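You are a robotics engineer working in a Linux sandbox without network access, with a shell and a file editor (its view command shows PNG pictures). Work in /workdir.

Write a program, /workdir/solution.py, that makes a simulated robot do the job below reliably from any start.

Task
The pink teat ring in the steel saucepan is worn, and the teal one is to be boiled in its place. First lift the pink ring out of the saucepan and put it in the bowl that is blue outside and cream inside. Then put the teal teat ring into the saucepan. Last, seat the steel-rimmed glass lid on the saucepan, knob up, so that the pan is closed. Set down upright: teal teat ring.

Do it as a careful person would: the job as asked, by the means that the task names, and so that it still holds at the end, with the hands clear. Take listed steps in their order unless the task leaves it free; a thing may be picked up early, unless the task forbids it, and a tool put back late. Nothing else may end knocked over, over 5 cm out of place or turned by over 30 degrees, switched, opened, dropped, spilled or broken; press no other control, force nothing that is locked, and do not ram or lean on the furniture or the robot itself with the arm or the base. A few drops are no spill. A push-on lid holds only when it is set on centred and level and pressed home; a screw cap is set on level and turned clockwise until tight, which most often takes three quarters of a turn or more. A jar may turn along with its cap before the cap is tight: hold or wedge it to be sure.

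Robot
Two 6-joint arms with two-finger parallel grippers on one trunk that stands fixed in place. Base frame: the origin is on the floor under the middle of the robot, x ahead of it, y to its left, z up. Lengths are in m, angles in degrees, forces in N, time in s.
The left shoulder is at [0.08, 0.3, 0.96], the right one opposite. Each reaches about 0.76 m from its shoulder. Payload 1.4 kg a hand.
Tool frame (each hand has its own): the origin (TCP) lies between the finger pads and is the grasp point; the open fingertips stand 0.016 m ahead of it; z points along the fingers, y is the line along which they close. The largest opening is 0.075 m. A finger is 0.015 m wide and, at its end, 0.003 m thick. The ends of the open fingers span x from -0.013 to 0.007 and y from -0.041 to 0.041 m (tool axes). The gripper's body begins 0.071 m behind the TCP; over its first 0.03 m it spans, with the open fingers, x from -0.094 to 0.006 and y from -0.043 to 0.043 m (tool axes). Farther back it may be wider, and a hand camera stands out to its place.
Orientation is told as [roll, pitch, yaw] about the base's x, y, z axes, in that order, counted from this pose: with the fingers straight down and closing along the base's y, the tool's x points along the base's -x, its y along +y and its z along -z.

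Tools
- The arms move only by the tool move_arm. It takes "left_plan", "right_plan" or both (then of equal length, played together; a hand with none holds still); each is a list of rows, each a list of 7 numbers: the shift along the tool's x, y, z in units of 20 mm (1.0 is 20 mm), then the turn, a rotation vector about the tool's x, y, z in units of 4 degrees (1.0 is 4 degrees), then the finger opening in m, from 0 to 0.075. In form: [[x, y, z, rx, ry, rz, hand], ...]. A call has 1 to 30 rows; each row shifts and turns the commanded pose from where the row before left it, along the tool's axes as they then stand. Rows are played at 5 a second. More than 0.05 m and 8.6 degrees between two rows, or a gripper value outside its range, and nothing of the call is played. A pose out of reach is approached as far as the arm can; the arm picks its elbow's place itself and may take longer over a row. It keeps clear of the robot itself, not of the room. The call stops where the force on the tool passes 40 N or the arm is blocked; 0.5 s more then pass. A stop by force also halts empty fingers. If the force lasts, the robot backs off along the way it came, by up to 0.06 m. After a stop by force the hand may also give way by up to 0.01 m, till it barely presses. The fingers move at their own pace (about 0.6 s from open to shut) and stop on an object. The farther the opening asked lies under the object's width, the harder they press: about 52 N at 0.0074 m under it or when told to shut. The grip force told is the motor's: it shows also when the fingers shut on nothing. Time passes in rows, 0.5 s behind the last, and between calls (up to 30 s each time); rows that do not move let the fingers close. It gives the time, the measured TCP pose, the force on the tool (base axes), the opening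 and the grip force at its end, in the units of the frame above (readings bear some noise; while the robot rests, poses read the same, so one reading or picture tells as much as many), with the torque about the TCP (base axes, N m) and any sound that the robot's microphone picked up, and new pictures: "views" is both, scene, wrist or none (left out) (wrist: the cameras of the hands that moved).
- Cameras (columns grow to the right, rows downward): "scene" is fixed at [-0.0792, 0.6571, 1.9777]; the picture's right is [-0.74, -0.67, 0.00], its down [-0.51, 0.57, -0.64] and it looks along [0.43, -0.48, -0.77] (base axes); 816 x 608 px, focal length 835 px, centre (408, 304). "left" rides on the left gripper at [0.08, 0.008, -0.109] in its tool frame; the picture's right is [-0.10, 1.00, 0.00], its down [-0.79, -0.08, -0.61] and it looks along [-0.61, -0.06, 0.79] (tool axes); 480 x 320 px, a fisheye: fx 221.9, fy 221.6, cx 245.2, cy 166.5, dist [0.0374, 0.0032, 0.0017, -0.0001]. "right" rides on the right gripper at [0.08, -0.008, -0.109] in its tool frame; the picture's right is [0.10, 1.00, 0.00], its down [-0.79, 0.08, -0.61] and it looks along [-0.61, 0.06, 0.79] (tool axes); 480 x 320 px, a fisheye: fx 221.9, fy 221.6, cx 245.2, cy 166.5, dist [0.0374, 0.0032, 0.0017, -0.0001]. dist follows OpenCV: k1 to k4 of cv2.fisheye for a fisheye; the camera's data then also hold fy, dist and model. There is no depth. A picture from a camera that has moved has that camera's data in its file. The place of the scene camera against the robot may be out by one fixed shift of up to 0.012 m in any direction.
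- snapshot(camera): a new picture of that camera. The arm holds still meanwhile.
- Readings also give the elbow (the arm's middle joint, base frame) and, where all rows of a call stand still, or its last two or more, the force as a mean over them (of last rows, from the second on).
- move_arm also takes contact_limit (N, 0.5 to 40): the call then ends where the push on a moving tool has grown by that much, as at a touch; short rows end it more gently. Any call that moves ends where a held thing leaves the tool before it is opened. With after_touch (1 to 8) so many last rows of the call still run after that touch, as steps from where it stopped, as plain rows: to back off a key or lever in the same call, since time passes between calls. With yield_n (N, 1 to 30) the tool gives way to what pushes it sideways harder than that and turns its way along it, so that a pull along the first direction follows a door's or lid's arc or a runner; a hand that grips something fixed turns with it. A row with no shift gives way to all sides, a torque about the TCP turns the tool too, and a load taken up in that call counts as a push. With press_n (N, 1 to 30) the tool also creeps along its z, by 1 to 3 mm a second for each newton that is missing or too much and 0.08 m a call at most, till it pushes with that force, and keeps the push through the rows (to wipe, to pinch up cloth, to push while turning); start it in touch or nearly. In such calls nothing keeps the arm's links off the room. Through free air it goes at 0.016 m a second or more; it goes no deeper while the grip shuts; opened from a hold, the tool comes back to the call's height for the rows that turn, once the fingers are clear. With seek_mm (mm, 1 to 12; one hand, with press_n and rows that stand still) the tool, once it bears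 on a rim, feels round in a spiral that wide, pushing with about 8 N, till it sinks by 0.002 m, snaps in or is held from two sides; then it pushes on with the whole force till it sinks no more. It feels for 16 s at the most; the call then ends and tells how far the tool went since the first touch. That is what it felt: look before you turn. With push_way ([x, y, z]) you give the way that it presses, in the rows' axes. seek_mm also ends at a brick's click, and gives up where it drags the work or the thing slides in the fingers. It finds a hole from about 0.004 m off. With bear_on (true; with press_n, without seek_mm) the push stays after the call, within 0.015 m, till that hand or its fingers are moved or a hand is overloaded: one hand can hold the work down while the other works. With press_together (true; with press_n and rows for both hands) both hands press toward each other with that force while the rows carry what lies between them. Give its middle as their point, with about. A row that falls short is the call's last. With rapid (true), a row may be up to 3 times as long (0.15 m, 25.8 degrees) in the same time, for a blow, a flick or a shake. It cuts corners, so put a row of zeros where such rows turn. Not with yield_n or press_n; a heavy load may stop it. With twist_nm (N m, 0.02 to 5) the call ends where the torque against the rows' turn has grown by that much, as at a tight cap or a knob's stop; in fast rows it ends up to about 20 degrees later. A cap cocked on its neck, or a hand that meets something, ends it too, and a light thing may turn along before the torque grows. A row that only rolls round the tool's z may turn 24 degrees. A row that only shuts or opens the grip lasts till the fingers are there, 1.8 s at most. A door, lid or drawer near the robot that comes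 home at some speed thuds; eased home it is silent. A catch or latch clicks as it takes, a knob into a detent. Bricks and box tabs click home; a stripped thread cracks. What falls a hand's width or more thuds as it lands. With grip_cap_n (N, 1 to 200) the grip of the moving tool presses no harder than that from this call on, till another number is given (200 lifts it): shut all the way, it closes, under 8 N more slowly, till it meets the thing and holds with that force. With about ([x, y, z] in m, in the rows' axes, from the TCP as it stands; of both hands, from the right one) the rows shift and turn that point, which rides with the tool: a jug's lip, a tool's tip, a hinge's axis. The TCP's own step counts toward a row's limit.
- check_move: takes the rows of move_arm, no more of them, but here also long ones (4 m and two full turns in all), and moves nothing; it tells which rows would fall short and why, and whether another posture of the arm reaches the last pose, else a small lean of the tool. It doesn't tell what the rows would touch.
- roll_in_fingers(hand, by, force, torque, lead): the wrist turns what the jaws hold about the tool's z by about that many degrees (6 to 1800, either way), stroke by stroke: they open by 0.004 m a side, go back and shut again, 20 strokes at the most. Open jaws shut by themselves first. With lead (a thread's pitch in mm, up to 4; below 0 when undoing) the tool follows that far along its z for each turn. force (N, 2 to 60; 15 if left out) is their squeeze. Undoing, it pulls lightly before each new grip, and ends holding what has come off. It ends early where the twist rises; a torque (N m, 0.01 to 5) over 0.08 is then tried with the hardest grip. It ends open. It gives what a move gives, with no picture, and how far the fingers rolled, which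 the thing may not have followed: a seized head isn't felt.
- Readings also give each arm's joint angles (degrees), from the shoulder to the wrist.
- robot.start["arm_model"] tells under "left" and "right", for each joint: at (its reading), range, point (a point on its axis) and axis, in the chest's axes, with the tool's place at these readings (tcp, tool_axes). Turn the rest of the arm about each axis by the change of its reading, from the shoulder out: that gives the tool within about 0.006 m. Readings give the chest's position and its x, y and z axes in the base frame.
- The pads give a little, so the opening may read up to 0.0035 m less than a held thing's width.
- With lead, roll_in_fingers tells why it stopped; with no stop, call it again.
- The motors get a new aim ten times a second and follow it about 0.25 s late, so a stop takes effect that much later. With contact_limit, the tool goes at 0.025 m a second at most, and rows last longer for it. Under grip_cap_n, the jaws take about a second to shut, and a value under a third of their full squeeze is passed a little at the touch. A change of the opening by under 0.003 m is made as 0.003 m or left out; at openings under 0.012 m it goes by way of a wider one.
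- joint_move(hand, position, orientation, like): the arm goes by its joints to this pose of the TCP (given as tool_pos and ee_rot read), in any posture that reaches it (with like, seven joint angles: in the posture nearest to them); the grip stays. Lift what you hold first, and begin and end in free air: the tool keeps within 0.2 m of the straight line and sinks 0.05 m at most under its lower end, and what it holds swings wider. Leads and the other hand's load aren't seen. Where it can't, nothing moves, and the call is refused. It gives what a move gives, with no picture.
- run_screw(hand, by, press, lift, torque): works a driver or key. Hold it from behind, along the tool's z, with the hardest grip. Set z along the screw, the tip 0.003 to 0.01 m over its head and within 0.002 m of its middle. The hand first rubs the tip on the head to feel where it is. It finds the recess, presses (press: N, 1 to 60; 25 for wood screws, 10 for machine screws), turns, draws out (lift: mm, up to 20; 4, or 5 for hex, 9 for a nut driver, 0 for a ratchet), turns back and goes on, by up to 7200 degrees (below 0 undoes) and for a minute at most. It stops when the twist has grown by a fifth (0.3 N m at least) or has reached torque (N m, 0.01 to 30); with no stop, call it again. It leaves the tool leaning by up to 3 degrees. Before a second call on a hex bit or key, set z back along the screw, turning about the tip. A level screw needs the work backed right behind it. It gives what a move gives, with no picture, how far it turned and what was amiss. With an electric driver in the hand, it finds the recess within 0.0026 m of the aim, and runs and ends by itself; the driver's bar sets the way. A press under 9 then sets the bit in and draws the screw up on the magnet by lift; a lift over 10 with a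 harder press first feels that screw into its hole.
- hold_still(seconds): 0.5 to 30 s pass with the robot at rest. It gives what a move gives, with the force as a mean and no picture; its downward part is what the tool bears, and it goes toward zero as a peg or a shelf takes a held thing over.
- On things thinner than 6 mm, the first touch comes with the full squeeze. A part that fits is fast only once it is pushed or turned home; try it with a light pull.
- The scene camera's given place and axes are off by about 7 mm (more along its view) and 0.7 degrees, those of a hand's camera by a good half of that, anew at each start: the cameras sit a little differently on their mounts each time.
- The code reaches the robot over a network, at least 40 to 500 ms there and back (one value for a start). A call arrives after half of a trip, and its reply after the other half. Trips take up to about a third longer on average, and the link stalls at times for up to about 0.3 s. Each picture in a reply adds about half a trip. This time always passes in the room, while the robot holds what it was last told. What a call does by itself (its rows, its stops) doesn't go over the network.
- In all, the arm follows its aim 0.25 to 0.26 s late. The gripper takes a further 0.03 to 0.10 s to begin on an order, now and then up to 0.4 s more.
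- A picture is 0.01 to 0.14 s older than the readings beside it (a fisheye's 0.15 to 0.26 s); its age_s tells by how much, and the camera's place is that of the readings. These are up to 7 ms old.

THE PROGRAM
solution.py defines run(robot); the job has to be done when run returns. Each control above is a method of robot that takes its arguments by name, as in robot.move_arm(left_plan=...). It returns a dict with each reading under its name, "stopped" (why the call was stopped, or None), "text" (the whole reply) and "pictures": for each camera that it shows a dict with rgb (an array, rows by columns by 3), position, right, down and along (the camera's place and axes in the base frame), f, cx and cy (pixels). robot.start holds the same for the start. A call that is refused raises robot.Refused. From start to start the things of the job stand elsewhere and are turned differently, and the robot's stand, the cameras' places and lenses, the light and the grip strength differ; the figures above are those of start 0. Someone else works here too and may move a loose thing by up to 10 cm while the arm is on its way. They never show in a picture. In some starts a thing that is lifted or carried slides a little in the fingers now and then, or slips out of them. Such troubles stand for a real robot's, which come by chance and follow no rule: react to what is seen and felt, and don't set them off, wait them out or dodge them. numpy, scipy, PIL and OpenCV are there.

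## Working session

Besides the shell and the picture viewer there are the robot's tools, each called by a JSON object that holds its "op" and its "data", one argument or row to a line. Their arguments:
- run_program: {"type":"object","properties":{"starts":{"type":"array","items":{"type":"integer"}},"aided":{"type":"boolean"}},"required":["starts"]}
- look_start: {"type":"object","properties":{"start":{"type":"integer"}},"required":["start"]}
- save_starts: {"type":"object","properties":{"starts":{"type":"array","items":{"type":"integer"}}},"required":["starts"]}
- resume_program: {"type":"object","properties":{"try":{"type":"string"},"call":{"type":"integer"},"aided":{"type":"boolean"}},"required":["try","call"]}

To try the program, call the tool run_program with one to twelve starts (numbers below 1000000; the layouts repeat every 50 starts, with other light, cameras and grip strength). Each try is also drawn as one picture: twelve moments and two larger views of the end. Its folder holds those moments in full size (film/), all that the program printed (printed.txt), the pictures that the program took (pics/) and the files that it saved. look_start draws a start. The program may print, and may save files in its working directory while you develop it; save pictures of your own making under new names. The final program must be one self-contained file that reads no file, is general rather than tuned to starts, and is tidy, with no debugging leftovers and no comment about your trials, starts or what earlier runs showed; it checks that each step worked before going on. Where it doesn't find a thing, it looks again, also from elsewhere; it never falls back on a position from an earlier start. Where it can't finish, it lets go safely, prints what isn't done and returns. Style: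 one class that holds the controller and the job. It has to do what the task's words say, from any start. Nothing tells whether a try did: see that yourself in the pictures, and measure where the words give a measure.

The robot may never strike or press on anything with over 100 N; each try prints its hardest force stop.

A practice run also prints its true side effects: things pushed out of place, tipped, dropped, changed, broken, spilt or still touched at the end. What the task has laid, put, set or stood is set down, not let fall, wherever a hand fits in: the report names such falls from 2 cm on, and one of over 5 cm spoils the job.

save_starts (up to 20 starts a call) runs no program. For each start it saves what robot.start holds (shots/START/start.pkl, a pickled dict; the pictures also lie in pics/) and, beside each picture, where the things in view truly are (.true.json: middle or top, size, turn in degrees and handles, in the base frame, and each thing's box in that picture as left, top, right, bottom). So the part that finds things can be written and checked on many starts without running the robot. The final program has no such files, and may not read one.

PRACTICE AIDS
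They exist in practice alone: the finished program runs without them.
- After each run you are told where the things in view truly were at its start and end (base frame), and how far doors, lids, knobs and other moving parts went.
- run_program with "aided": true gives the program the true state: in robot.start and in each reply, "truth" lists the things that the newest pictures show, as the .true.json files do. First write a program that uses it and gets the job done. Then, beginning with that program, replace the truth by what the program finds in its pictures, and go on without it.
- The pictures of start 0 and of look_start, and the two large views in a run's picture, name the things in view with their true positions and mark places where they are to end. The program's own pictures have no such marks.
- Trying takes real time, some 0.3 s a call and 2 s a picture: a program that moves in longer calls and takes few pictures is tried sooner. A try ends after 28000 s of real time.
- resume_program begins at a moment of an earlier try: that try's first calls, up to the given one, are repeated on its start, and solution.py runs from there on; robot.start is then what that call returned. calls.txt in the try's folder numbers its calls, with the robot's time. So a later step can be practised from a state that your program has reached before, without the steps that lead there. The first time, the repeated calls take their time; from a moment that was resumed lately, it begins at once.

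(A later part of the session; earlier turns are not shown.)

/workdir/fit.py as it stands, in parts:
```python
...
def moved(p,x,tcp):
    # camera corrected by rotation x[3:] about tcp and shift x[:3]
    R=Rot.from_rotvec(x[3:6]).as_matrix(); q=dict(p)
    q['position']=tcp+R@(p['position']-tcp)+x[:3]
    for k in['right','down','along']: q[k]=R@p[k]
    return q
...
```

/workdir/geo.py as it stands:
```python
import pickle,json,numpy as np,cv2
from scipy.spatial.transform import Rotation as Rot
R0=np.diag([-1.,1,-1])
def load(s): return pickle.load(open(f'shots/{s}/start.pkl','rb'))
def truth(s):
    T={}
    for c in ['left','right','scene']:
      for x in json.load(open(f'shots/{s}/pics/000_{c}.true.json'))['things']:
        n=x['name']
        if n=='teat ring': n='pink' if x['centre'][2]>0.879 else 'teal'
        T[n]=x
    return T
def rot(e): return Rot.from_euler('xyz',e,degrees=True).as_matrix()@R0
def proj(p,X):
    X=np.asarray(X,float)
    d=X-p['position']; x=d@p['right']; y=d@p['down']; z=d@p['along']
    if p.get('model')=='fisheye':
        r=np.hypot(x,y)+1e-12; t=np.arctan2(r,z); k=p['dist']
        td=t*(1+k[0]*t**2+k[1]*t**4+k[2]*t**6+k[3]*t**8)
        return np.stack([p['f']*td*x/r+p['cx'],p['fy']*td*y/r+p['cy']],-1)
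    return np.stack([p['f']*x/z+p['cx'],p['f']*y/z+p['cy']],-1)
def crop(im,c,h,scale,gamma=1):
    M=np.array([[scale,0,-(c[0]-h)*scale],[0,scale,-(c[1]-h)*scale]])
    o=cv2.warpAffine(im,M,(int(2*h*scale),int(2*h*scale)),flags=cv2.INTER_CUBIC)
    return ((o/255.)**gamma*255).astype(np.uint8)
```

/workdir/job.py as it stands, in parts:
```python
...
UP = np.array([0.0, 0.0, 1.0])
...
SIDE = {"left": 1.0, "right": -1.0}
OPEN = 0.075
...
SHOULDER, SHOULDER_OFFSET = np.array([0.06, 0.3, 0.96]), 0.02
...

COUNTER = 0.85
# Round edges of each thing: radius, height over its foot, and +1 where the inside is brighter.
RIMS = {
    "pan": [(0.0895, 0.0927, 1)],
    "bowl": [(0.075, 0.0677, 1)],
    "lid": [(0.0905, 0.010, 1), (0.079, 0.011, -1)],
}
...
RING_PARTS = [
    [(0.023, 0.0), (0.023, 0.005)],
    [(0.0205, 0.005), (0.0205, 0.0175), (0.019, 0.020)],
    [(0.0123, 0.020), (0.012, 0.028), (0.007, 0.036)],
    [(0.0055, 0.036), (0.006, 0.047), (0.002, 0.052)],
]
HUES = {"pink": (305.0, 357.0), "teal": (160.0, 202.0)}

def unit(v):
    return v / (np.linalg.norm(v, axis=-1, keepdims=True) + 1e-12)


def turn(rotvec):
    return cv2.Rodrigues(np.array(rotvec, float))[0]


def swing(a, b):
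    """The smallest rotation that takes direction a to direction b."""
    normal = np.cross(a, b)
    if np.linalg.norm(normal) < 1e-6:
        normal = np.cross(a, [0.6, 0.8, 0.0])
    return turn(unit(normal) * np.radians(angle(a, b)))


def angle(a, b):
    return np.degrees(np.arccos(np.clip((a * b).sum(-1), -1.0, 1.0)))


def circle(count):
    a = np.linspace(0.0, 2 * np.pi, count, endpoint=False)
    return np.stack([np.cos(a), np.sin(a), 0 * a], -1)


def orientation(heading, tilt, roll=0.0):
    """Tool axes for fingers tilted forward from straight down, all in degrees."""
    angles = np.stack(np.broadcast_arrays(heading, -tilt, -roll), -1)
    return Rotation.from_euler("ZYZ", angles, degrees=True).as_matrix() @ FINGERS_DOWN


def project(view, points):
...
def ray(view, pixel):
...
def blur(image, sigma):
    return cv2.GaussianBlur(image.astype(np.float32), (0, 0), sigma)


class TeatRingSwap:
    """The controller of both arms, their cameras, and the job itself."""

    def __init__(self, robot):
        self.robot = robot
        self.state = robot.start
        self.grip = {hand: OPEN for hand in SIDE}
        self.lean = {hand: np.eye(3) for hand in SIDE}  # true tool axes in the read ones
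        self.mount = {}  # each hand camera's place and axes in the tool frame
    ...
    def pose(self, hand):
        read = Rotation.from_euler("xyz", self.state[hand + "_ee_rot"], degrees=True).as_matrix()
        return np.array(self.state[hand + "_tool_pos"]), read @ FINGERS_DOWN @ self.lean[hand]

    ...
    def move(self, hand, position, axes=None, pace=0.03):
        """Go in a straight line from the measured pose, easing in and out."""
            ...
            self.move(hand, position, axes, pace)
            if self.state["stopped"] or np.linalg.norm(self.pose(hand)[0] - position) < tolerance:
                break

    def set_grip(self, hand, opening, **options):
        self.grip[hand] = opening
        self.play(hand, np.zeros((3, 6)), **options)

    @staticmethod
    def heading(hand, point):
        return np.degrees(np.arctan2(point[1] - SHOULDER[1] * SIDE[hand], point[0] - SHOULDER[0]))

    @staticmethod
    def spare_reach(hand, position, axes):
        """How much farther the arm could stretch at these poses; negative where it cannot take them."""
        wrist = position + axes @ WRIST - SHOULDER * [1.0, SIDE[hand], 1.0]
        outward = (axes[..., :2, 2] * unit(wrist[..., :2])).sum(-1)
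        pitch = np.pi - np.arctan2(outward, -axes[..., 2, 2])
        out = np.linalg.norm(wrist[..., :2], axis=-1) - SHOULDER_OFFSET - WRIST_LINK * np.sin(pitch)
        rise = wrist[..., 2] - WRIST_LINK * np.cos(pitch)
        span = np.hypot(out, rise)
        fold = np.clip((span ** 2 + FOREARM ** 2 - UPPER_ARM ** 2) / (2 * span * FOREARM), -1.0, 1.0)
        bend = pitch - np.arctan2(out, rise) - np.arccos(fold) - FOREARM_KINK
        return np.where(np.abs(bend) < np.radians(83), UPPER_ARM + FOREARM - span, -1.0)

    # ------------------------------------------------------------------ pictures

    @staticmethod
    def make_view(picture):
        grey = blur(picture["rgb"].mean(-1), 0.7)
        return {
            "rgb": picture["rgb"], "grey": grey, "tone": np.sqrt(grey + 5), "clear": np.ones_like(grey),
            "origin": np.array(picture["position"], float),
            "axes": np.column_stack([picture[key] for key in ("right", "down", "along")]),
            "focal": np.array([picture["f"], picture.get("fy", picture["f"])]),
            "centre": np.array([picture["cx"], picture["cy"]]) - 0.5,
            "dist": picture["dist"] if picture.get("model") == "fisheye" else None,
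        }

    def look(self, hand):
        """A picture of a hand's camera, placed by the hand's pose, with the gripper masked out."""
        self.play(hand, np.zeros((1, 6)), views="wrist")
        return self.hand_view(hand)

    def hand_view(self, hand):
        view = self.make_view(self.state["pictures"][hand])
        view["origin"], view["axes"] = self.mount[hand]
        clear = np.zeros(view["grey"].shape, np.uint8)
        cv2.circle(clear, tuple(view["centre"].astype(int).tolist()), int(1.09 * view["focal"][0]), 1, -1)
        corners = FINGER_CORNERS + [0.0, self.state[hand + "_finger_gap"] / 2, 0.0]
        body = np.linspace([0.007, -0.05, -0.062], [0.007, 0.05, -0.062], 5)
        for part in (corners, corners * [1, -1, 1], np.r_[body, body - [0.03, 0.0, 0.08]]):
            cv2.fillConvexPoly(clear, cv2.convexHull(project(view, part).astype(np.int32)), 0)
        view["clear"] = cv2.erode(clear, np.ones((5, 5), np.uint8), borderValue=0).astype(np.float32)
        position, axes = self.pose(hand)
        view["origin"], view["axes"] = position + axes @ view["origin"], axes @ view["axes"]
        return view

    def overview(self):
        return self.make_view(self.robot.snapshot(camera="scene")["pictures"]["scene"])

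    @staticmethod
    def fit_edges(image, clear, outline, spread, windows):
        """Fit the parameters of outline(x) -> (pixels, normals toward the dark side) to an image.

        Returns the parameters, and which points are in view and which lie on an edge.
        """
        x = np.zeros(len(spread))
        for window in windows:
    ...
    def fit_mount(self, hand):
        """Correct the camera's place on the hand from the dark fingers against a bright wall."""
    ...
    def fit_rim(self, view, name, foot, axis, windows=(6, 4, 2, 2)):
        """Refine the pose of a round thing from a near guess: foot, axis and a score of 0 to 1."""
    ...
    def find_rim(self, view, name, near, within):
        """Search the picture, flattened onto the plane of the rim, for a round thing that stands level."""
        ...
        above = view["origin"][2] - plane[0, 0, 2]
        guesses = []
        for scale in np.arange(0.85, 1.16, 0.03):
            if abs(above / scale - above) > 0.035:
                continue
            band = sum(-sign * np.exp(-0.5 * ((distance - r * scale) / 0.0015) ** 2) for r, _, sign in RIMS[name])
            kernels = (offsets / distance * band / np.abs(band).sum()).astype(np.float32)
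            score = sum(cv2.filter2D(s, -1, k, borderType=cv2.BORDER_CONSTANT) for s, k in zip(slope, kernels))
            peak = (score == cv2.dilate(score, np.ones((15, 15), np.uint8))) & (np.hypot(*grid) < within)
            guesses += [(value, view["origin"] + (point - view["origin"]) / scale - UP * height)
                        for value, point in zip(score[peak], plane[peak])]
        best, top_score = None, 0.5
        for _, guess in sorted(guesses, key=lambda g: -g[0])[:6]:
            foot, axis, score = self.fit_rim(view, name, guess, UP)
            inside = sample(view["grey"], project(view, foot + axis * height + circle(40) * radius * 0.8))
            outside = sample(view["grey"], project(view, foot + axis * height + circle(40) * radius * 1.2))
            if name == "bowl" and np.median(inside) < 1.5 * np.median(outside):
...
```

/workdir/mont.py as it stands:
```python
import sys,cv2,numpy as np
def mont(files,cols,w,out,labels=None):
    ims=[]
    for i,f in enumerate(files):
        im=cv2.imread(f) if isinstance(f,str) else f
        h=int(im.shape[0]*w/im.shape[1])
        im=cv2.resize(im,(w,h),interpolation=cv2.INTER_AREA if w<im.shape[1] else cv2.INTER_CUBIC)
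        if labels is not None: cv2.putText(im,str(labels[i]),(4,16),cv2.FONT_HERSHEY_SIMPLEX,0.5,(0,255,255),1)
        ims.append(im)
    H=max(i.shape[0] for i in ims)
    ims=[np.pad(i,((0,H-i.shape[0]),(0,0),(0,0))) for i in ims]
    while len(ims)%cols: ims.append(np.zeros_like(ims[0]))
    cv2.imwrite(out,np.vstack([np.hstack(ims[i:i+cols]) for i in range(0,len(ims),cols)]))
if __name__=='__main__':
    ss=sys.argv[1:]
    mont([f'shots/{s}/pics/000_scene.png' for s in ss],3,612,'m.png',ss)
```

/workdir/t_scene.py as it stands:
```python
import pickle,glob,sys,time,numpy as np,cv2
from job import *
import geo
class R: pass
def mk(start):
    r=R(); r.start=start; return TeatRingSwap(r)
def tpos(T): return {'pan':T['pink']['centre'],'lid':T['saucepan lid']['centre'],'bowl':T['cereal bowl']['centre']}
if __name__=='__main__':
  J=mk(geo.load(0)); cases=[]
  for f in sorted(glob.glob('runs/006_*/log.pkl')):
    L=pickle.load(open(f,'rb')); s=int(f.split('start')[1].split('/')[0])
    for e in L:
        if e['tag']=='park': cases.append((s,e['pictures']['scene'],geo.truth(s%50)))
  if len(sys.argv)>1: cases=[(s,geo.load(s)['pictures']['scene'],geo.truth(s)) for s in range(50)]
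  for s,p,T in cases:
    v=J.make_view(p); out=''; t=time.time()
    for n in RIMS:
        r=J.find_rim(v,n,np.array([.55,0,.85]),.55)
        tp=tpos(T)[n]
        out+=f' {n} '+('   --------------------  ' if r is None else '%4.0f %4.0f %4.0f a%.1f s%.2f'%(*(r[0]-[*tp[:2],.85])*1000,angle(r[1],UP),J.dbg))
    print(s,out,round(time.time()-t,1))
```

```bash
cd /workdir && python t_scene.py all | awk '{print}' | cut -c1-110; cat > t_mount.py <<'E'
from t_scene import *
M,X=pickle.load(open('fing.pkl','rb')); i=0
for f in sorted(glob.glob('runs/006_*/log.pkl')):
    L=pickle.load(open(f,'rb'))
    for h in SIDE:
        out=''
        for e in L:
            if e['tag']=='finger' and h in e['pictures']:
                J=mk(L[0]); J.state=e; J.play=lambda *a,**k:None
                ok=J.fit_mount(h); o,A=J.mount[h]
                nom=np.array([.08,.0077*SIDE[h],-.1094])
                # error expressed at the TCP
                al=unit(np.array([-.6094,-.0599*SIDE[h],.7906])); ri=np.array([-.0975*SIDE[h],.9952,0]); ri=unit(ri-al*(al@ri)); A0=turn(X[i,3:])@np.c_[ri,np.cross(al,ri),al]
                p=np.array([.01,0,.02]); out+=f' {ok} {np.round((o+A@A0.T@(p-nom-X[i,:3])-p)*1000,1)}'
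        i+=1; print(f[14:17],h,out)
E
python t_mount.py
```

```text
0  pan   -7   -4    6 a1.0 s0.85 bowl   -6  -10    4 a1.1 s1.00 lid   -5   -5   -2 a1.3 s0.67 0.7
1  pan   -8   -8    3 a0.4 s0.98 bowl  -15  -11   -7 a1.3 s0.81 lid   -9   -7    1 a0.6 s0.80 0.6
2  pan   22   -7   -6 a0.5 s0.98 bowl   26  -11  -11 a1.0 s1.00 lid   17   -8   -8 a0.3 s0.83 0.5
3  pan    7   -8   -8 a0.8 s0.99 bowl   10  -24  -18 a1.3 s0.93 lid    4  -10  -12 a0.3 s0.85 0.5
4  pan   -8    1   -1 a0.5 s0.97 bowl   -5   -5   -7 a0.5 s1.00 lid   -4   -1  -10 a0.7 s0.83 0.5
5  pan    7    6   -1 a1.0 s0.96 bowl    3  -15  -23 a1.0 s0.95 lid    7    2   -8 a0.2 s0.82 0.5
6  pan  -15    8    7 a0.7 s0.84 bowl  -17    2   -2 a0.7 s0.86 lid  -11    7    6 a1.2 s0.83 0.3
7  pan    6   23    7 a1.2 s0.95 bowl   14   30   -8 a7.5 s0.76 lid    6   22   11 a0.9 s0.84 0.6
8  pan   27   -5    4 a0.8 s0.97 bowl   32    1   -5 a7.2 s0.69 lid   29   -6    3 a0.7 s0.90 0.6
9  pan  -16    9   -8 a0.4 s0.93 bowl  -20   10  -11 a0.9 s1.00 lid  -12    3  -15 a0.5 s0.81 0.4
10  pan   13   10    2 a0.2 s0.93 bowl   13  -11  -12 a1.7 s0.84 lid   11    4   -5 a0.2 s0.66 0.6
11  pan   -9   17    0 a1.3 s0.88 bowl   -9   14    2 a2.7 s0.82 lid  -10   15    4 a1.2 s0.85 0.5
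12  pan   -3  -19    7 a0.2 s0.96 bowl   -2  -20    7 a0.3 s0.88 lid   -6  -20    6 a0.3 s0.76 0.6
13  pan   -3   -3   -8 a0.4 s0.93 bowl    0   -9    1 a1.5 s0.91 lid   -3   -7   -7 a0.5 s0.93 0.5
14  pan   -5   -6    3 a0.8 s0.98 bowl   -3  -10    0 a0.6 s0.98 lid   -4  -16  -13 a1.1 s0.85 0.2
15  pan  -10  -16    6 a1.1 s0.97 bowl  -14  -39   -4 a1.4 s0.88 lid  -12  -20   -2 a0.8 s0.76 0.7
16  pan   -6    3    7 a0.7 s0.97 bowl  -15  -13   -1 a0.9 s0.93 lid   -3   -0    2 a0.4 s0.88 0.6
17  pan   -5  -10    7 a1.2 s0.93 bowl   -7  -19    1 a0.8 s1.00 lid    1  -15    3 a1.4 s0.83 0.5
18  pan   22   11   -0 a0.9 s0.98 bowl   22    7   -4 a1.0 s1.00 lid   16    7  -12 a1.0 s0.79 0.6
19  pan   27   -9   -2 a1.0 s0.92 bowl   32   11  -27 a9.8 s0.67 lid   28  -14    1 a1.3 s0.74 0.7
20  pan   -7    5  -10 a0.9 s0.97 bowl   -8    6  -14 a0.2 s0.88 lid  -11    3   -8 a0.5 s0.78 0.6
21  pan    5  -12    7 a0.5 s0.96 bowl    5  -22   -1 a1.2 s0.89 lid    3  -18   -6 a0.6 s0.56 0.6
22  pan    2  -17    6 a0.7 s0.98 bowl    1  -27    1 a1.1 s0.95 lid    2  -18    1 a0.6 s0.69 0.6
23  pan   -9   -3    0 a0.4 s0.97 bowl  -17    0  -11 a1.7 s0.88 lid   -8   -2    1 a0.9 s0.88 0.5
24  pan    0  -11   -7 a0.3 s0.98 bowl    --------------------   lid   -0  -11   -8 a0.8 s0.75 0.8
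25  pan  -33 -204    8 a7.2 s0.53 bowl  -20   -6   -5 a0.7 s0.82 lid  -19   -2   -2 a0.2 s0.72 0.8
26  pan    2    2  -11 a0.2 s0.97 bowl   -1    3  -12 a0.6 s0.97 lid    3    2  -12 a0.4 s0.90 0.5
27  pan  -11    7   -5 a0.6 s0.99 bowl  -11    8   -7 a0.8 s1.00 lid  -12    3  -14 a2.4 s0.81 0.5
28  pan    2    0  -13 a1.1 s0.99 bowl   -2   -4  -17 a0.6 s1.00 lid    4   -3  -23 a0.2 s0.75 0.6
29  pan  -12    7   -8 a1.3 s0.97 bowl   -6   12  -20 a5.7 s0.83 lid  -13    6   -5 a0.7 s0.72 0.7
30  pan    1   -9    7 a0.8 s0.97 bowl   -2  -20   -4 a1.9 s0.94 lid    1   -9    1 a0.7 s0.68 0.6
31  pan    0    7  -11 a1.4 s0.91 bowl   -4   -1  -26 a0.9 s1.00 lid    --------------------   0.7
32  pan    3   16   -3 a1.1 s0.96 bowl    3   18   -7 a1.5 s0.71 lid    5   21   -5 a0.9 s0.70 0.7
33  pan   -2   -6    1 a1.2 s0.98 bowl   -9   -6   -6 a0.4 s0.59 lid   -2   -6    1 a0.4 s0.87 0.6
34  pan   -9  -10   -6 a0.8 s0.98 bowl   -7  -19  -17 a1.3 s0.98 lid   -2  -10  -11 a1.5 s0.55 0.7
35  pan    2   -3  -21 a0.7 s0.97 bowl   43  289   28 a11.5 s0.64 lid   -5   -7  -22 a1.2 s0.73 0.5
36  pan    4    7  -10 a1.3 s0.97 bowl    8    6  -12 a5.7 s0.75 lid    0    4   -9 a1.1 s0.69 0.8
37  pan   18   -7    3 a1.5 s0.94 bowl   16   -5    5 a0.6 s1.00 lid   21  -15  -12 a2.9 s0.63 0.6
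38  pan   -2   11   -8 a1.3 s0.97 bowl   -3    9  -13 a0.8 s0.98 lid    2   11   -8 a0.8 s0.91 0.5
39  pan   16  -16   -4 a0.9 s0.97 bowl   14  -17   -1 a1.3 s0.97 lid   17  -17   -6 a0.6 s0.97 0.5
40  pan   12   -1   -2 a1.3 s0.97 bowl   13  -14  -16 a0.7 s0.88 lid   13   -1    3 a1.7 s0.62 0.6
41  pan  -10   -7   -7 a0.6 s0.97 bowl  -10   -8  -10 a0.9 s1.00 lid   -8  -10  -13 a0.2 s0.86 0.5
42  pan   12   20   -2 a0.9 s0.97 bowl   15  -12  -31 a1.5 s0.98 lid    8   16   -7 a0.7 s0.82 0.5
43  pan   -4  -11  -12 a0.2 s0.99 bowl   -2  -25  -22 a0.7 s0.87 lid  -10  -15  -19 a0.6 s0.79 0.6
44  pan  -16   14    4 a0.8 s0.95 bowl  -15   13    0 a0.7 s0.97 lid  -18   13    6 a0.6 s0.72 0.6
45  pan    4   -7    7 a0.6 s0.99 bowl   -6  -37   -6 a1.3 s0.96 lid    3  -10   -1 a1.0 s0.78 0.7
46  pan    8   -9   -3 a0.2 s0.97 bowl    8  -20  -13 a1.2 s1.00 lid   12  -15  -15 a1.5 s0.65 0.6
47  pan   -7   19    4 a1.2 s0.97 bowl   -2   15    2 a2.1 s0.97 lid  -11   20    7 a1.0 s0.93 0.5
48  pan    1    2    5 a0.7 s0.96 bowl   -6   -7   15 a4.5 s0.56 lid    3    5    2 a0.9 s0.67 0.7
49  pan   -9    1   12 a0.9 s0.97 bowl   -8   -9    7 a0.9 s0.99 lid  -15   -2    5 a1.2 s0.77 0.7
100 left  True [ 0.3 -0.1  0.1] True [ 0.5 -0.  -0.2]
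100 right  True [0.3 0.  0.1] True [ 0.3 -0.   0.4]
101 left  True [0.2 0.1 0.5] True [0.2 0.  0.4]
101 right  True [ 0.3 -0.1  0.3] True [0.3 0.  0.2]
102 left  True [ 0.3 -0.2  0.2] True [ 0.3 -0.   0.2]
102 right  True [ 0.3 -0.1  0.1] True [0.1 0.  0.8]
103 left  True [0.2 0.  0.2] True [ 0.1 -0.   0.8]
103 right  True [ 0.2 -0.1  0.3] True [ 0.2 -0.   0.3]
104 left  True [ 0.3 -0.1  0.2] True [ 0.3 -0.1  0.4]
104 right  True [0.3 0.  0.1] True [ 0.5 -0.1 -0.3]
106 left  True [0.3 0.1 0.1] True [ 0.3 -0.1  0.6]
106 right  True [ 0.3 -0.1  0.3] True [ 0.4 -0.  -0.1]
107 left  True [ 0.3 -0.1  0.2] True [ 0.3 -0.   0.1]
107 right  True [ 0.3 -0.1  0.3] True [ 0.1 -0.1  1. ]
110 left  True [ 0.2 -0.1  0.3] True [ 0.5 -0.  -0.1]
110 right  True [ 0.3 -0.   0.3] True [ 0.6 -0.  -0.6]
111 left  True [ 0.2 -0.1  0.4] True [ 0.5  0.  -0.1]
111 right  True [ 0.2 -0.   0.5] True [ 0.8 -0.1 -0.8]
114 left  True [ 0.2 -0.   0.2] True [ 0.4 -0.  -0.2]
114 right  True [ 0.4 -0.2  0.2] True [0.2 0.  0.5]
117 left  True [ 0.3 -0.1  0.1] True [ 0.2 -0.   0.3]
117 right  True [ 0.3 -0.1  0.3] True [0.2 0.  0.2]
134 left  True [0.3 0.1 0.3] True [ 0.2 -0.   0.4]
134 right  True [ 0.5 -0.2  0.2] True [0.  0.  0.9]
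```

```bash
cd /workdir && cat > t_hue.py <<'E'
import json,glob,cv2,numpy as np,geo
rows={'pink':[], 'teal':[]}
for s in range(56):
    d=geo.load(s)
    for c in ['scene','left','right']:
        rgb=cv2.GaussianBlur(d['pictures'][c]['rgb'].astype(np.float32),(0,0),.8); hsv=cv2.cvtColor(rgb/255,cv2.COLOR_RGB2HSV)
        for x in json.load(open(f'shots/{s}/pics/000_{c}.true.json'))['things']:
            if x['name']!='teat ring': continue
            n='pink' if x['centre'][2]>0.879 else 'teal'; l,t,r,b=x['box']; p=hsv[max(t,0):b,max(l,0):r].reshape(-1,3)
            m=(((p[:,0]>290)|(p[:,0]<8)) if n=='pink' else (p[:,0]>140)&(p[:,0]<215))&(p[:,1]>.2)
            if m.sum()<25: rows[n].append([s,c=='scene',m.sum(),np.nan,np.nan,np.nan,np.nan,np.nan]); continue
            q=p[m]; q=q[q[:,1]>np.median(q[:,1])*.9]; h=(q[:,0]-100)%360+100
            rows[n].append([s,c=='scene',m.sum(),*np.percentile(h,[10,90]),np.median(q[:,1]),*np.percentile(q[:,2],[10,90])])
np.set_printoptions(precision=2,suppress=True)
for n in rows:
    a=np.array(rows[n],float)
    for sc in(1,0):
        b=a[a[:,1]==sc]
        if len(b): print(n,sc,len(b),'missing',b[np.isnan(b[:,3]),0]); print(np.nanpercentile(b[:,2:],[0,10,50,90,100],axis=0))
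E
python t_hue.py
```

```text
Traceback (most recent call last):
  File "/workdir/t_hue.py", line 9, in <module>
    n='pink' if x['centre'][2]>0.879 else 'teal'; l,t,r,b=x['box']; p=hsv[max(t,0):b,max(l,0):r].reshape(-1,3)
                                                          ~^^^^^^^
KeyError: 'box'
```

```bash
cd /workdir && sed -i "s/if x\['name'\]!='teat ring': continue/if x['name']!='teat ring' or 'box' not in x: continue/" t_hue.py && python t_hue.py
```

```text
pink 1 56 missing [15. 16. 24.]
[[  8.   319.26 325.71   0.21   0.12   0.52]
 [ 79.5  324.76 330.93   0.27   0.18   0.6 ]
 [360.   340.07 348.32   0.32   0.29   0.73]
 [510.5  349.94 360.09   0.36   0.39   0.9 ]
 [606.   355.55 365.47   0.39   0.61   0.97]]
teal 1 56 missing []
[[ 255.    172.36  177.35    0.42    0.12    0.38]
 [ 449.    179.13  183.11    0.47    0.16    0.48]
 [ 696.5   185.91  188.81    0.52    0.22    0.61]
 [1163.    190.62  193.32    0.57    0.28    0.8 ]
 [1526.    195.02  200.24    0.58    0.44    0.99]]
teal 0 6 missing [17.]
[[  0.   185.77 188.22   0.37   0.14   0.46]
 [ 14.5  186.81 189.35   0.42   0.16   0.47]
 [136.5  190.18 193.01   0.52   0.2    0.52]
 [405.5  192.5  195.7    0.56   0.33   0.61]
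 [556.   193.27 197.17   0.57   0.33   0.64]]
```

```bash
cd /workdir && python - <<'E'
s=open('job.py').read()
s=s.replace('''HUES = {"pink": (305.0, 357.0), "teal": (160.0, 202.0)}''','''# A collar's colour: its hue in degrees, and the mix of red, green and blue that shows it best.
COLOURS = {"pink": (338.0, [0.7, -1.0, 0.3]), "teal": (187.0, [-1.0, 0.7, 0.3])}''')
s+='''
    @staticmethod
    def collar_blobs(view, name):
        """The patches of a collar's colour, the most colourful first, each as a soft mask."""
        rgb = blur(view["rgb"], 0.7)
        lit = rgb[view["grey"] > 30]
        rgb /= np.median(lit / lit.mean(-1, keepdims=True), axis=0)
        hue, saturation, _ = cv2.split(cv2.cvtColor(rgb / 255, cv2.COLOR_RGB2HSV))
        chroma = rgb @ np.float32(COLOURS[name][1])
        core = (np.abs((hue - COLOURS[name][0] + 180) % 360 - 180) < 20) & (saturation > 0.2) & (chroma > 10)
        core &= chroma > 0.3 * cv2.dilate(chroma * core, np.ones((21, 21), np.uint8))
        core = cv2.morphologyEx(core.astype(np.uint8), cv2.MORPH_OPEN, np.ones((2, 2), np.uint8))
        count, labels = cv2.connectedComponents(cv2.dilate(core, np.ones((5, 5), np.uint8)))
        soft = np.clip(chroma / np.maximum(cv2.dilate(chroma, np.ones((5, 5), np.uint8)), 20), 0, 1)
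        soft = np.maximum(soft, cv2.erode(core, np.ones((5, 5), np.uint8)))
        weight = np.bincount(labels.ravel(), (core * (chroma / 50) ** 2).ravel(), count)
        return [soft * (labels == i) for i in np.argsort(-weight)[:4] if weight[i] > 6]

    @staticmethod
    def fit_ring(view, blob, foot, axis, spread):
        """Fit a ring's outline to a patch of colour: foot, axis and their overlap from 0 to 1.

        spread is how far the guess may be out: in x, y and z, and in its lean.
        """
        rows, columns = np.nonzero(blob)
        stride = 1 + len(rows) // 2000
        rows, columns = np.mgrid[max(rows.min() - 8, 0):min(rows.max() + 9, blob.shape[0]):stride,
                                 max(columns.min() - 8, 0):min(columns.max() + 9, blob.shape[1]):stride]
        keep = view["clear"][rows, columns] > 0.5
        rows, columns = rows[keep], columns[keep]
        ways = circle(32)[:, :2].T
        extents, seen = np.c_[columns, rows] @ ways, blob[rows, columns]
        parts = [np.concatenate([circle(24) * r + UP * (z - 0.01) for r, z in part]) for part in RING_PARTS]
        frame, middle, spread = swing(UP, axis), foot + 0.01 * axis, np.array([*spread, spread[-1]])

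        def drawn(x, softness):
            axes = frame @ turn([x[3], x[4], 0.0])
            cover = []
            for part in parts:
                hull = (project(view, middle + x[:3] + part @ axes.T) @ ways).max(0)
                cover.append(0.5 - 0.5 * np.tanh((extents - hull).max(1) / softness))
            in_front = np.clip((view["origin"] - middle) @ axes[:, 2] / 0.02, 0.0, 1.0)
            return np.maximum(*cover[:2]) * (1 - in_front * np.maximum(*cover[2:]))

        x = np.zeros(5)
        for softness in (3.0, 1.3):
            x = least_squares(lambda x: np.r_[drawn(x, softness) - seen, 0.7 * x / spread], x,
                              x_scale=[0.002, 0.002, 0.002, 0.1, 0.1], max_nfev=15, ftol=1e-3).x
        cover = drawn(x, 1.3)
        axis = frame @ turn([x[3], x[4], 0.0]) @ UP
        overlap = np.minimum(cover, seen).sum() / max(np.maximum(cover, seen).sum(), 1.0)
        return middle + x[:3] - 0.01 * axis, axis, overlap
'''
open('job.py','w').write(s)
E
cat > t_ring.py <<'E'
from t_scene import *
from fit import moved
from mont import mont
out=pickle.load(open('cal2.pkl','rb')); J=mk(geo.load(0)); ims=[]
for o in out:
    if o['m']>.4 or sum(b[1].sum()>55 for b in o['obs'])<2: continue
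    p=moved(o['p'],o['x'],o['tcp']); v=J.make_view(dict(p,cx=p['cx']+.5,cy=p['cy']+.5))
    for n in COLOURS:
        c=np.array(o['T'][n]['centre'])-[0,0,.026]; u=project(v,c+[0,0,.01]); d=np.linalg.norm(c-v['origin'])
        if d>.36 or not(20<u[0]<460 and 20<u[1]<130): continue
        t=time.time(); B=J.collar_blobs(v,n)
        if not B: print('none');continue
        f,a,s=J.fit_ring(v,B[0],c+[.004,-.003,.003],UP,[.03,.03,.03,.5])
        f2,a2,s2=J.fit_ring(v,B[0],c+[.004,-.003,.003],UP,[.03,.03,.03,.01])
        r=unit(c-v['origin'])
        print(o['run'],n,len(B),'d %.2f'%d,np.round((f-c)*1000,1),np.round(a[:2]*57,1),'%.2f'%s,'| depth %.1f%%'%((f2-c)@r/d*100),np.round((f2-c-r*((f2-c)@r))*1000,1),'%.2f'%s2,'%.2fs'%(time.time()-t))
        ims.append(np.hstack([geo.crop(v['rgb'][...,::-1].copy(),u,40,2),geo.crop(np.dstack([B[0]*255]*3).astype(np.uint8),u,40,2)]))
mont(ims[:24],4,320,'m1.png',range(24))
E
rm -f m*.png; python t_ring.py
```

```text
004_start0 pink 1 d 0.30 [ 0.4 -2.4 -2.2] [3.5 1.8] 0.85 | depth 0.8% [-0.3 -1.1  0.3] 0.84 0.15s
004_start0 pink 1 d 0.22 [ 0.8 -2.5 -1.8] [1.8 3.5] 0.85 | depth 1.1% [-0.2 -1.3  0.3] 0.85 0.20s
004_start0 pink 1 d 0.32 [-0.5  0.7 -4.8] [5.  1.2] 0.00 | depth 0.8% [ 0.9  3.8 -4.4] 0.00 0.12s
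004_start0 pink 1 d 0.28 [ 14.5  10.9 -11.1] [-9.2 -7.5] 0.67 | depth 6.5% [1.7 1.5 2.1] 0.67 0.15s
005_start1 pink 1 d 0.33 [-2.9  0.8  2.8] [ 4.9 -1.1] 0.88 | depth -1.1% [-0.2 -0.7  0.2] 0.87 0.13s
005_start1 pink 1 d 0.27 [-0.5 -1.5 -0.4] [3.2 1.3] 0.88 | depth 0.2% [-0.2 -1.   0.3] 0.87 0.16s
005_start1 pink 1 d 0.22 [ 0.8 -3.6 -3.4] [3.2 3.6] 0.86 | depth 1.8% [-0.5 -1.3  0.3] 0.86 0.23s
005_start1 pink 1 d 0.33 [ 19.3  15.  -17. ] [-7.7 -7.4] 0.68 | depth 8.1% [1.9 2.5 2.8] 0.68 0.13s
005_start1 pink 1 d 0.27 [-1.8 -1.4  3.1] [0.7 0.8] 0.91 | depth -1.4% [-0.  -0.1 -0. ] 0.91 0.18s
005_start1 pink 1 d 0.23 [-1.5 -1.2  2. ] [1.3 1.2] 0.92 | depth -1.2% [-0.1 -0.1 -0.1] 0.92 0.21s
005_start4 pink 1 d 0.34 [ 0.1 -2.  -1.9] [3.1 2.1] 0.86 | depth 0.5% [-0.2 -0.9  0.2] 0.86 0.13s
005_start4 pink 1 d 0.28 [ 0.3 -2.3 -1.9] [2.3 3. ] 0.86 | depth 0.8% [-0.3 -1.   0.2] 0.86 0.17s
005_start4 pink 1 d 0.21 [-0.4 -3.  -3.9] [6.9 3.2] 0.78 | depth 1.8% [-1.1 -0.9 -0.2] 0.78 0.23s
005_start4 pink 1 d 0.34 [ 49.   39.1 -43.4] [-17.7 -15.4] 0.48 | depth 23.0% [4.6 5.  6.6] 0.46 0.11s
005_start4 pink 1 d 0.23 [-2.  -1.4  2.1] [1.6 0.8] 0.91 | depth -1.3% [-0.2 -0.2 -0.2] 0.91 0.19s
005_start15 pink 1 d 0.22 [  2.5  -5.6 -10.2] [8.5 2.8] 0.81 | depth 4.9% [-1.2 -1.4 -0.1] 0.80 0.24s
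005_start15 pink 1 d 0.33 [ 16.9  13.7 -15.4] [-4.  -4.3] 0.69 | depth 7.5% [2.3 2.3 3. ] 0.69 0.12s
005_start15 pink 2 d 0.27 [-2.3 -2.   4.1] [1.  1.1] 0.91 | depth -1.9% [-0.  -0.1 -0. ] 0.91 0.19s
005_start15 pink 2 d 0.23 [-1.9 -1.8  3.1] [0.9 1.3] 0.91 | depth -1.7% [-0.1 -0.1 -0.1] 0.91 0.20s
none
005_start49 pink 1 d 0.34 [-0.4 -1.1 -0.2] [2.3 1.5] 0.87 | depth -0.0% [-0.1 -0.7  0.2] 0.86 0.13s
005_start49 pink 2 d 0.29 [ 0.5 -2.2 -1.9] [1.7 3. ] 0.86 | depth 0.7% [-0.3 -0.8  0.2] 0.85 0.16s
005_start49 pink 2 d 0.22 [ 1.6 -4.1 -5.2] [5.2 2.7] 0.82 | depth 2.5% [-0.7 -1.1  0.1] 0.82 0.22s
005_start49 pink 1 d 0.33 [ 29.5  22.2 -25.5] [-12.3 -11. ] 0.59 | depth 13.1% [2.9 3.4 4. ] 0.59 0.13s
```

View /workdir/m1.png

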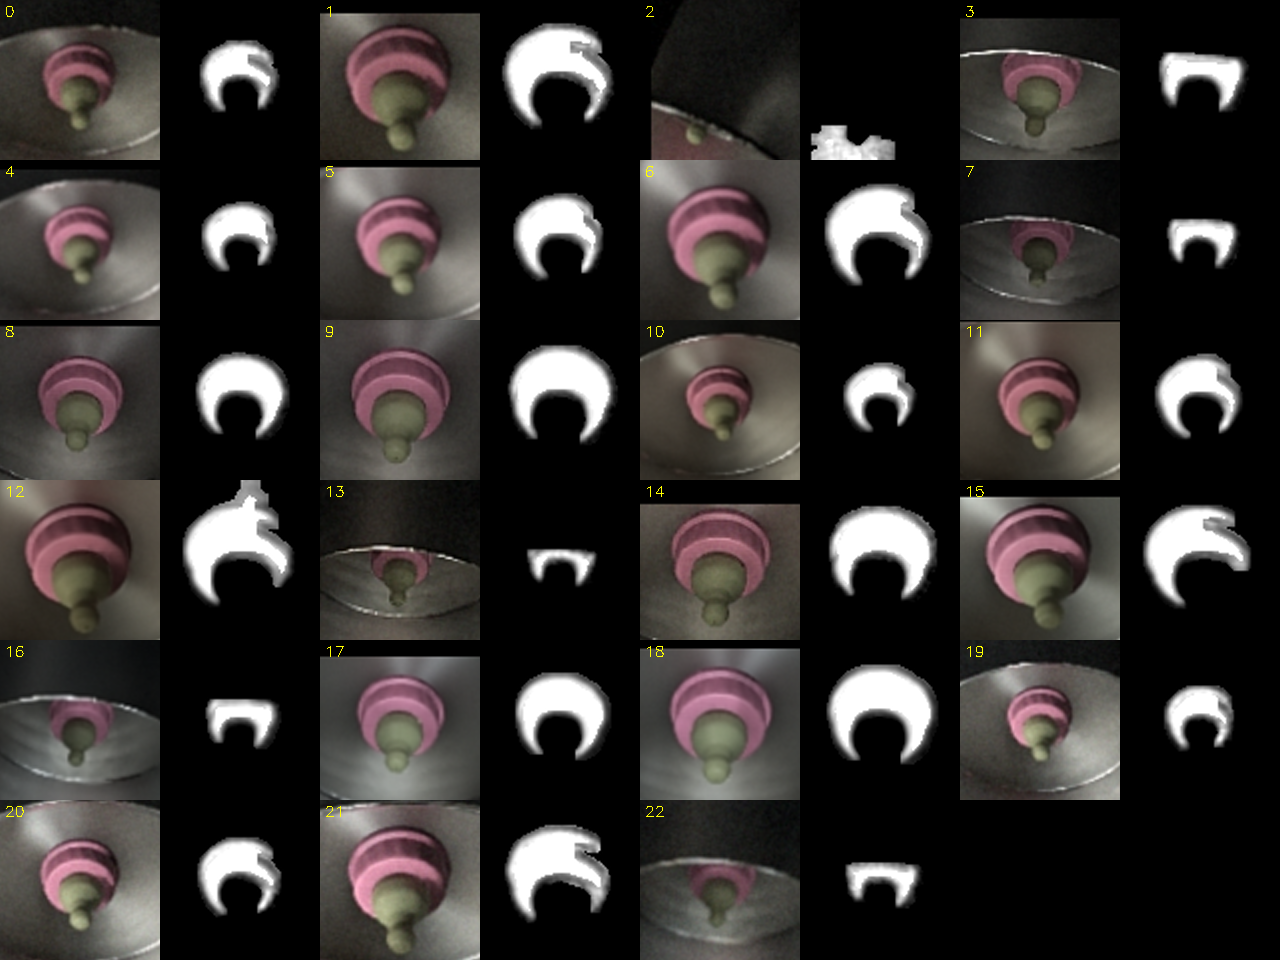

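```bash
cd /workdir && python - <<'E'
s=open('job.py').read()
a=s.index('        hue, saturation, _ = cv2.split'); b=s.index('    @staticmethod\n    def fit_ring')
s=s[:a]+'''        hue = cv2.cvtColor(rgb / 255, cv2.COLOR_RGB2HSV)[..., 0]
        chroma = rgb @ np.float32(COLOURS[name][1])
        purity = chroma / (view["grey"] + 15) * (np.abs((hue - COLOURS[name][0] + 180) % 360 - 180) < 22)
        core = (purity > 0.15) & (purity > 0.5 * cv2.dilate(purity, square(21)))
        core = cv2.morphologyEx(core.astype(np.uint8), cv2.MORPH_OPEN, square(3))
        count, labels = cv2.connectedComponents(cv2.dilate(core, square(3)))
        soft = np.clip(1.2 * chroma / np.maximum(cv2.dilate(chroma, square(5)), 6) - 0.15, 0, 1)
        soft = np.maximum(soft, cv2.erode(core, square(5)))
        weight = np.bincount(labels.ravel(), (core * purity ** 3 * view["clear"]).ravel(), count)
        return [soft * (labels == i) for i in np.argsort(-weight)[:5] if weight[i] > 0.15]

'''+s[b:]
s=s.replace('''class TeatRingSwap:''','''def square(size):
    return np.ones((size, size), np.uint8)


class TeatRingSwap:''')
s=s.replace('np.ones((5, 5), np.uint8)','square(5)').replace('np.ones((15, 15), np.uint8)','square(15)')
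s=s.replace('''# A collar's colour''','''FLOORS = {"pan": 0.005, "bowl": 0.011}
# What the hand has to keep clear of: hoops of inner radius, outer radius and height.
HOOPS = {
    "pan": [(0.082, 0.090, 0.093)],
    "bowl": [(0.067, 0.075, 0.068), (0.05, 0.07, 0.035)],
    "lid": [(0.0, 0.091, 0.013), (0.0, 0.07, 0.023), (0.0, 0.045, 0.031), (0.0, 0.02, 0.058)],
    "pink": [(0.0, 0.023, 0.052)],
    "teal": [(0.0, 0.023, 0.052)],
}
# Where a thing is gripped (height over its foot), and the opening that goes round it.
GRIPS = {"pink": (0.050, 0.045), "teal": (0.050, 0.045), "lid": (0.055, OPEN)}
TRAVEL_HEIGHT = 0.185
SLOPE = np.radians(65)  # of the line along which a hand comes down and leaves
# A collar's colour''')
s+='''
    # ------------------------------------------------------------------ finding things

    def see_rim(self, view, name, within):
        """Update the place of the pan, the bowl or the lid from a picture."""
        found = None
        if name in self.place:
            foot, axis, score = self.fit_rim(view, name, self.place[name], UP)
            if score > 0.75 and angle(axis, UP) < 10 and np.linalg.norm(foot - self.place[name]) < 0.02:
                found = foot, axis
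            self.dbg = score
        found = found or self.find_rim(view, name, self.place.get(name, WORKSPACE), within)
        if found:
            self.place[name], self.axis[name] = found
        return found is not None

    def level(self, hand, view, name):
        """Take the hand's error of orientation from the rim of a thing that stands level."""
        position, axes = self.pose(hand)
        fix = swing(self.axis[name], UP)
        self.lean[hand] = self.lean[hand] @ axes.T @ fix @ axes
        view["origin"], view["axes"] = position + fix @ (view["origin"] - position), fix @ view["axes"]
        self.place[name], self.axis[name] = position + fix @ (self.place[name] - position), UP

    def vessel_of(self, point):
        for name in FLOORS:
            if name in self.place and np.linalg.norm((point - self.place[name])[:2]) < RIMS[name][0][0]:
                return name
        return None

    def see_ring(self, view, name, within):
        """Update the place of a ring that rests on the counter, in the pan or in the bowl."""
        near = self.place.get(name, WORKSPACE)
        for blob in self.collar_blobs(view, name):
            moments = cv2.moments(blob)
            pixel = np.array([moments["m10"], moments["m01"]]) / moments["m00"]
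            ground, doubt, clear = near[2], 0.02, view["clear"]
            for vessel in FLOORS.keys() & self.place.keys():
                radius, height, _ = RIMS[vessel][0]
                mouth = project(view, self.place[vessel] + circle(60) * (radius - 0.002) + UP * height)
                if cv2.pointPolygonTest(mouth.astype(np.float32), tuple(pixel), False) > 0:
                    ground, doubt = self.place[vessel][2] + FLOORS[vessel], 0.0002
                    clear = clear * cv2.fillPoly(np.zeros_like(clear), [mouth.round().astype(np.int32)], 1)
            sight = ray(view, pixel)
            foot = view["origin"] + sight * (ground + 0.012 - view["origin"][2]) / min(sight[2], -0.05) - UP * 0.012
            if np.linalg.norm(foot - near) > within:
                continue
            foot, axis, overlap = self.fit_ring(dict(view, clear=clear), blob, foot, UP, [0.05, 0.05, doubt, 0.002])
            self.dbg = overlap
            if overlap > 0.6 and abs(foot[2] - ground) < 0.04:
                self.place[name], self.axis[name] = foot, UP
                return True
        return False

    def see(self, hand, name, within=0.15):
        """Look for a thing with a hand's camera from where the hand is."""
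        view = self.look(hand)
        rim = name if name in RIMS else self.vessel_of(self.place[name])
        if rim:
            before = self.place[rim]
            if self.see_rim(view, rim, within):
                self.level(hand, view, rim)
                if rim == name:
                    return True
                self.place[name] = self.place[name] + self.place[rim] - before
        return name in COLOURS and self.see_ring(view, name, within)

    def survey(self):
        """Find everything in the fixed camera's picture."""
        view = self.overview()
        for name in RIMS:
            self.see_rim(view, name, 0.55)
        for name in COLOURS:
            self.see_ring(view, name, 0.55)

    def view_pose(self, hand, name):
        """A pose from which the hand's camera has a thing in the clear upper part of its picture."""
        foot = self.place[name]
        heading = self.heading(hand, foot)
        outward = turn(UP * np.radians(heading))[:, 0]
        for tilt in np.arange(24.0, 70.0, 2.0):
            axes = orientation(heading, tilt)
            camera = axes @ self.mount[hand][0]
            rise = TRAVEL_HEIGHT + camera[2] - 0.015
            position = foot + UP * TRAVEL_HEIGHT - outward * (rise * np.tan(np.radians(tilt + 8)) + camera @ outward)
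            if self.spare_reach(hand, position, axes) > 0.012:
                break
        return position, axes

    def locate(self, hand, name):
        """Go and look at a thing until two looks agree on where it is."""
        for _ in range(8):
            position, axes = self.view_pose(hand, name)
            if np.linalg.norm(position - self.pose(hand)[0]) > 0.03:
                self.move(hand, position, axes)
            before = self.place[name]
            if self.see(hand, name) and np.linalg.norm(self.place[name] - before) < 0.003:
                return
        raise RuntimeError(f"the {name} was not found")

    # ------------------------------------------------------------------ choosing a pose

    def clearance(self, hand, positions, axes, opening, ground, skip):
        """The least distance between the hand and the things around it along each path."""
        finger = np.array([[0.003, 0.0, -0.010, 0.006], [0.0, 0.008, -0.033, 0.009], [-0.002, 0.018, -0.058, 0.012]])
        finger = finger + [0.0, opening / 2, 0.0, 0.0]
        body = np.array([[-0.008, 0.033, -0.085, 0.016], [-0.08, 0.033, -0.085, 0.016]])
        side = 0.008 * SIDE[hand]
        camera = np.linspace([0.087, side, -0.118, 0.015], [0.01, side, -0.122, 0.012], 5)
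        wrist = [[-0.044, 0.0, -0.13, 0.04], [-0.044, 0.0, -0.18, 0.04], [-0.044, 0.0, -0.24, 0.04]]
        balls = np.r_[finger, body, np.r_[finger, body] * [1, -1, 1, 1], camera, wrist]
        points = positions[:, :, None] + (balls[:, :3] @ axes.transpose(0, 2, 1))[:, None]
        height = points[..., 2] - ground
        distance = height
        for name in self.place.keys() - {skip}:
            radius = np.linalg.norm(points[..., :2] - self.place[name][:2], axis=-1)
            for inner, outer, top in HOOPS[name]:
                across = np.maximum(radius - outer, inner - radius if inner else -1.0)
                over = height - top
                outside = np.hypot(np.maximum(across, 0), np.maximum(over, 0))
                distance = np.minimum(distance, outside + np.minimum(np.maximum(across, over), 0))
        return (distance - balls[:, 3]).min((1, 2))

    def gate(self, hand, position, ground):
        """The point at travel height from which the hand comes down to a position."""
        outward = unit((position - SHOULDER * [1.0, SIDE[hand], 1.0]) * [1.0, 1.0, 0.0])
        return position + (UP - outward / np.tan(SLOPE)) * (ground + TRAVEL_HEIGHT - position[..., 2:])

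    def hardship(self, hand, positions, axes, opening, ground, skip):
        """A cost for coming down to each pose: it grows as reach or room runs out."""
        gates = self.gate(hand, positions, ground)
        path = positions[:, None] + (gates - positions)[:, None] * np.array([0.0, 0.15, 0.35, 0.6, 1.0])[:, None]
        reach = self.spare_reach(hand, path, axes[:, None]).min(1)
        room = self.clearance(hand, path, axes, opening, ground, skip)
        cost = (np.maximum(0.014 - reach, 0) / 0.002) ** 2 + (np.maximum(0.018 - room, 0) / 0.002) ** 2
        self.dbg = reach, room
        return cost + 1000 * (reach < 0.002) + 1000 * (room < 0.001)

    def plan_grasp(self, hand, name, goal):
        """The tool axes for taking a thing so that it can also be set down at the goal."""
        veer, tilt, roll = np.mgrid[-20:21:10, 10:81:2, -60:61:10].reshape(3, -1).astype(float)
        height, opening = GRIPS[name]
        cost = tilt / 10 + np.abs(veer) / 8 + np.abs(roll) / 3
        for foot, ground, limit in ((self.place[goal], self.place[goal][2], 100), (self.place[name], self.ground(name), np.inf)):
            axes = orientation(self.heading(hand, foot) + veer, tilt, roll)
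            positions = np.tile(foot + UP * (height + (limit == 100) * self.rest_height(name, goal)), (len(axes), 1))
            cost = cost + np.minimum(self.hardship(hand, positions, axes, opening, ground, name), limit)
        best = cost.argmin()
        print(name, "plan", veer[best], tilt[best], roll[best], "cost %.1f reach %.4f room %.4f" % (cost[best], self.dbg[0][best], self.dbg[1][best]))
        return axes[best]

    def ground(self, name):
        return self.place[name][2] - FLOORS.get(self.vessel_of(self.place[name]) if name in COLOURS else None, 0.0)

    @staticmethod
    def rest_height(name, vessel):
        return 0.0835 if name == "lid" else FLOORS[vessel]
'''
s=s.replace('COUNTER = 0.85\n','WORKSPACE = np.array([0.55, 0.0, 0.85])  # the middle of the counter top within reach\n')
open('job.py','w').write(s)
E
cat > t_plan.py <<'E'
from t_scene import *
for s in [0,37,38,32,13,17,24,34,41,47,40,15,44,16,1]:
    J=mk(geo.load(s)); T=geo.truth(s); P=tpos(T); P['teal']=T['teal']['centre']
    J.place={n:np.r_[p[:2],.85] for n,p in P.items()}; print(s)
    t=time.time(); J.plan_grasp('left','teal','pan')
    if s in(0,40,17,44):
        J.place['pink']=J.place['pan']+[0,0,.005]; J.plan_grasp('right','pink','bowl'); del J.place['pink'],J.place['teal']; J.plan_grasp('left','lid','pan')
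print(time.time()-t)
E
python t_plan.py | tr '\n' ' ' | sed -E 's/ ([0-9]+) teal/\n\1 teal/g'
```

```text
0 teal plan 0.0 74.0 -60.0 cost 128.2 reach 0.0122 room 0.0189 pink plan 0.0 42.0 0.0 cost 5.5 reach 0.0169 room 0.0157 lid plan 0.0 34.0 0.0 cost 3.4 reach 0.0316 room 0.0556
37 teal plan 0.0 74.0 50.0 cost 124.1 reach 0.0163 room 0.0197
38 teal plan 0.0 70.0 40.0 cost 120.4 reach 0.0146 room 0.0176
32 teal plan 0.0 68.0 40.0 cost 120.3 reach 0.0132 room 0.0222
13 teal plan 0.0 68.0 40.0 cost 120.1 reach 0.0164 room 0.0202
17 teal plan 0.0 66.0 -40.0 cost 120.8 reach 0.0123 room 0.0174 pink plan 0.0 32.0 0.0 cost 3.2 reach 0.0201 room 0.0224 lid plan 0.0 42.0 0.0 cost 4.2 reach 0.0477 room 0.0544
24 teal plan 0.0 66.0 30.0 cost 116.9 reach 0.0128 room 0.0178
34 teal plan 0.0 64.0 20.0 cost 114.4 reach 0.0171 room 0.0157
41 teal plan 0.0 62.0 10.0 cost 111.1 reach 0.0125 room 0.0160
47 teal plan 0.0 62.0 -20.0 cost 114.7 reach 0.0124 room 0.0158
40 teal plan 0.0 48.0 0.0 cost 14.8 reach 0.0122 room 0.0279 pink plan 0.0 44.0 0.0 cost 7.7 reach 0.0149 room 0.0144 lid plan 0.0 46.0 0.0 cost 4.6 reach 0.1648 room 0.0538
15 teal plan 0.0 28.0 0.0 cost 2.8 reach 0.0221 room 0.0240
44 teal plan 10.0 56.0 0.0 cost 85.0 reach 0.0069 room 0.0148 pink plan 0.0 22.0 0.0 cost 2.2 reach 0.0142 room 0.0284 lid plan 0.0 34.0 0.0 cost 3.5 reach 0.1006 room 0.0556
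16 teal plan 0.0 48.0 0.0 cost 14.0 reach 0.0142 room 0.0485
1 teal plan 0.0 40.0 0.0 cost 4.6 reach 0.0128 room 0.0262 0.09328842163085938 
```

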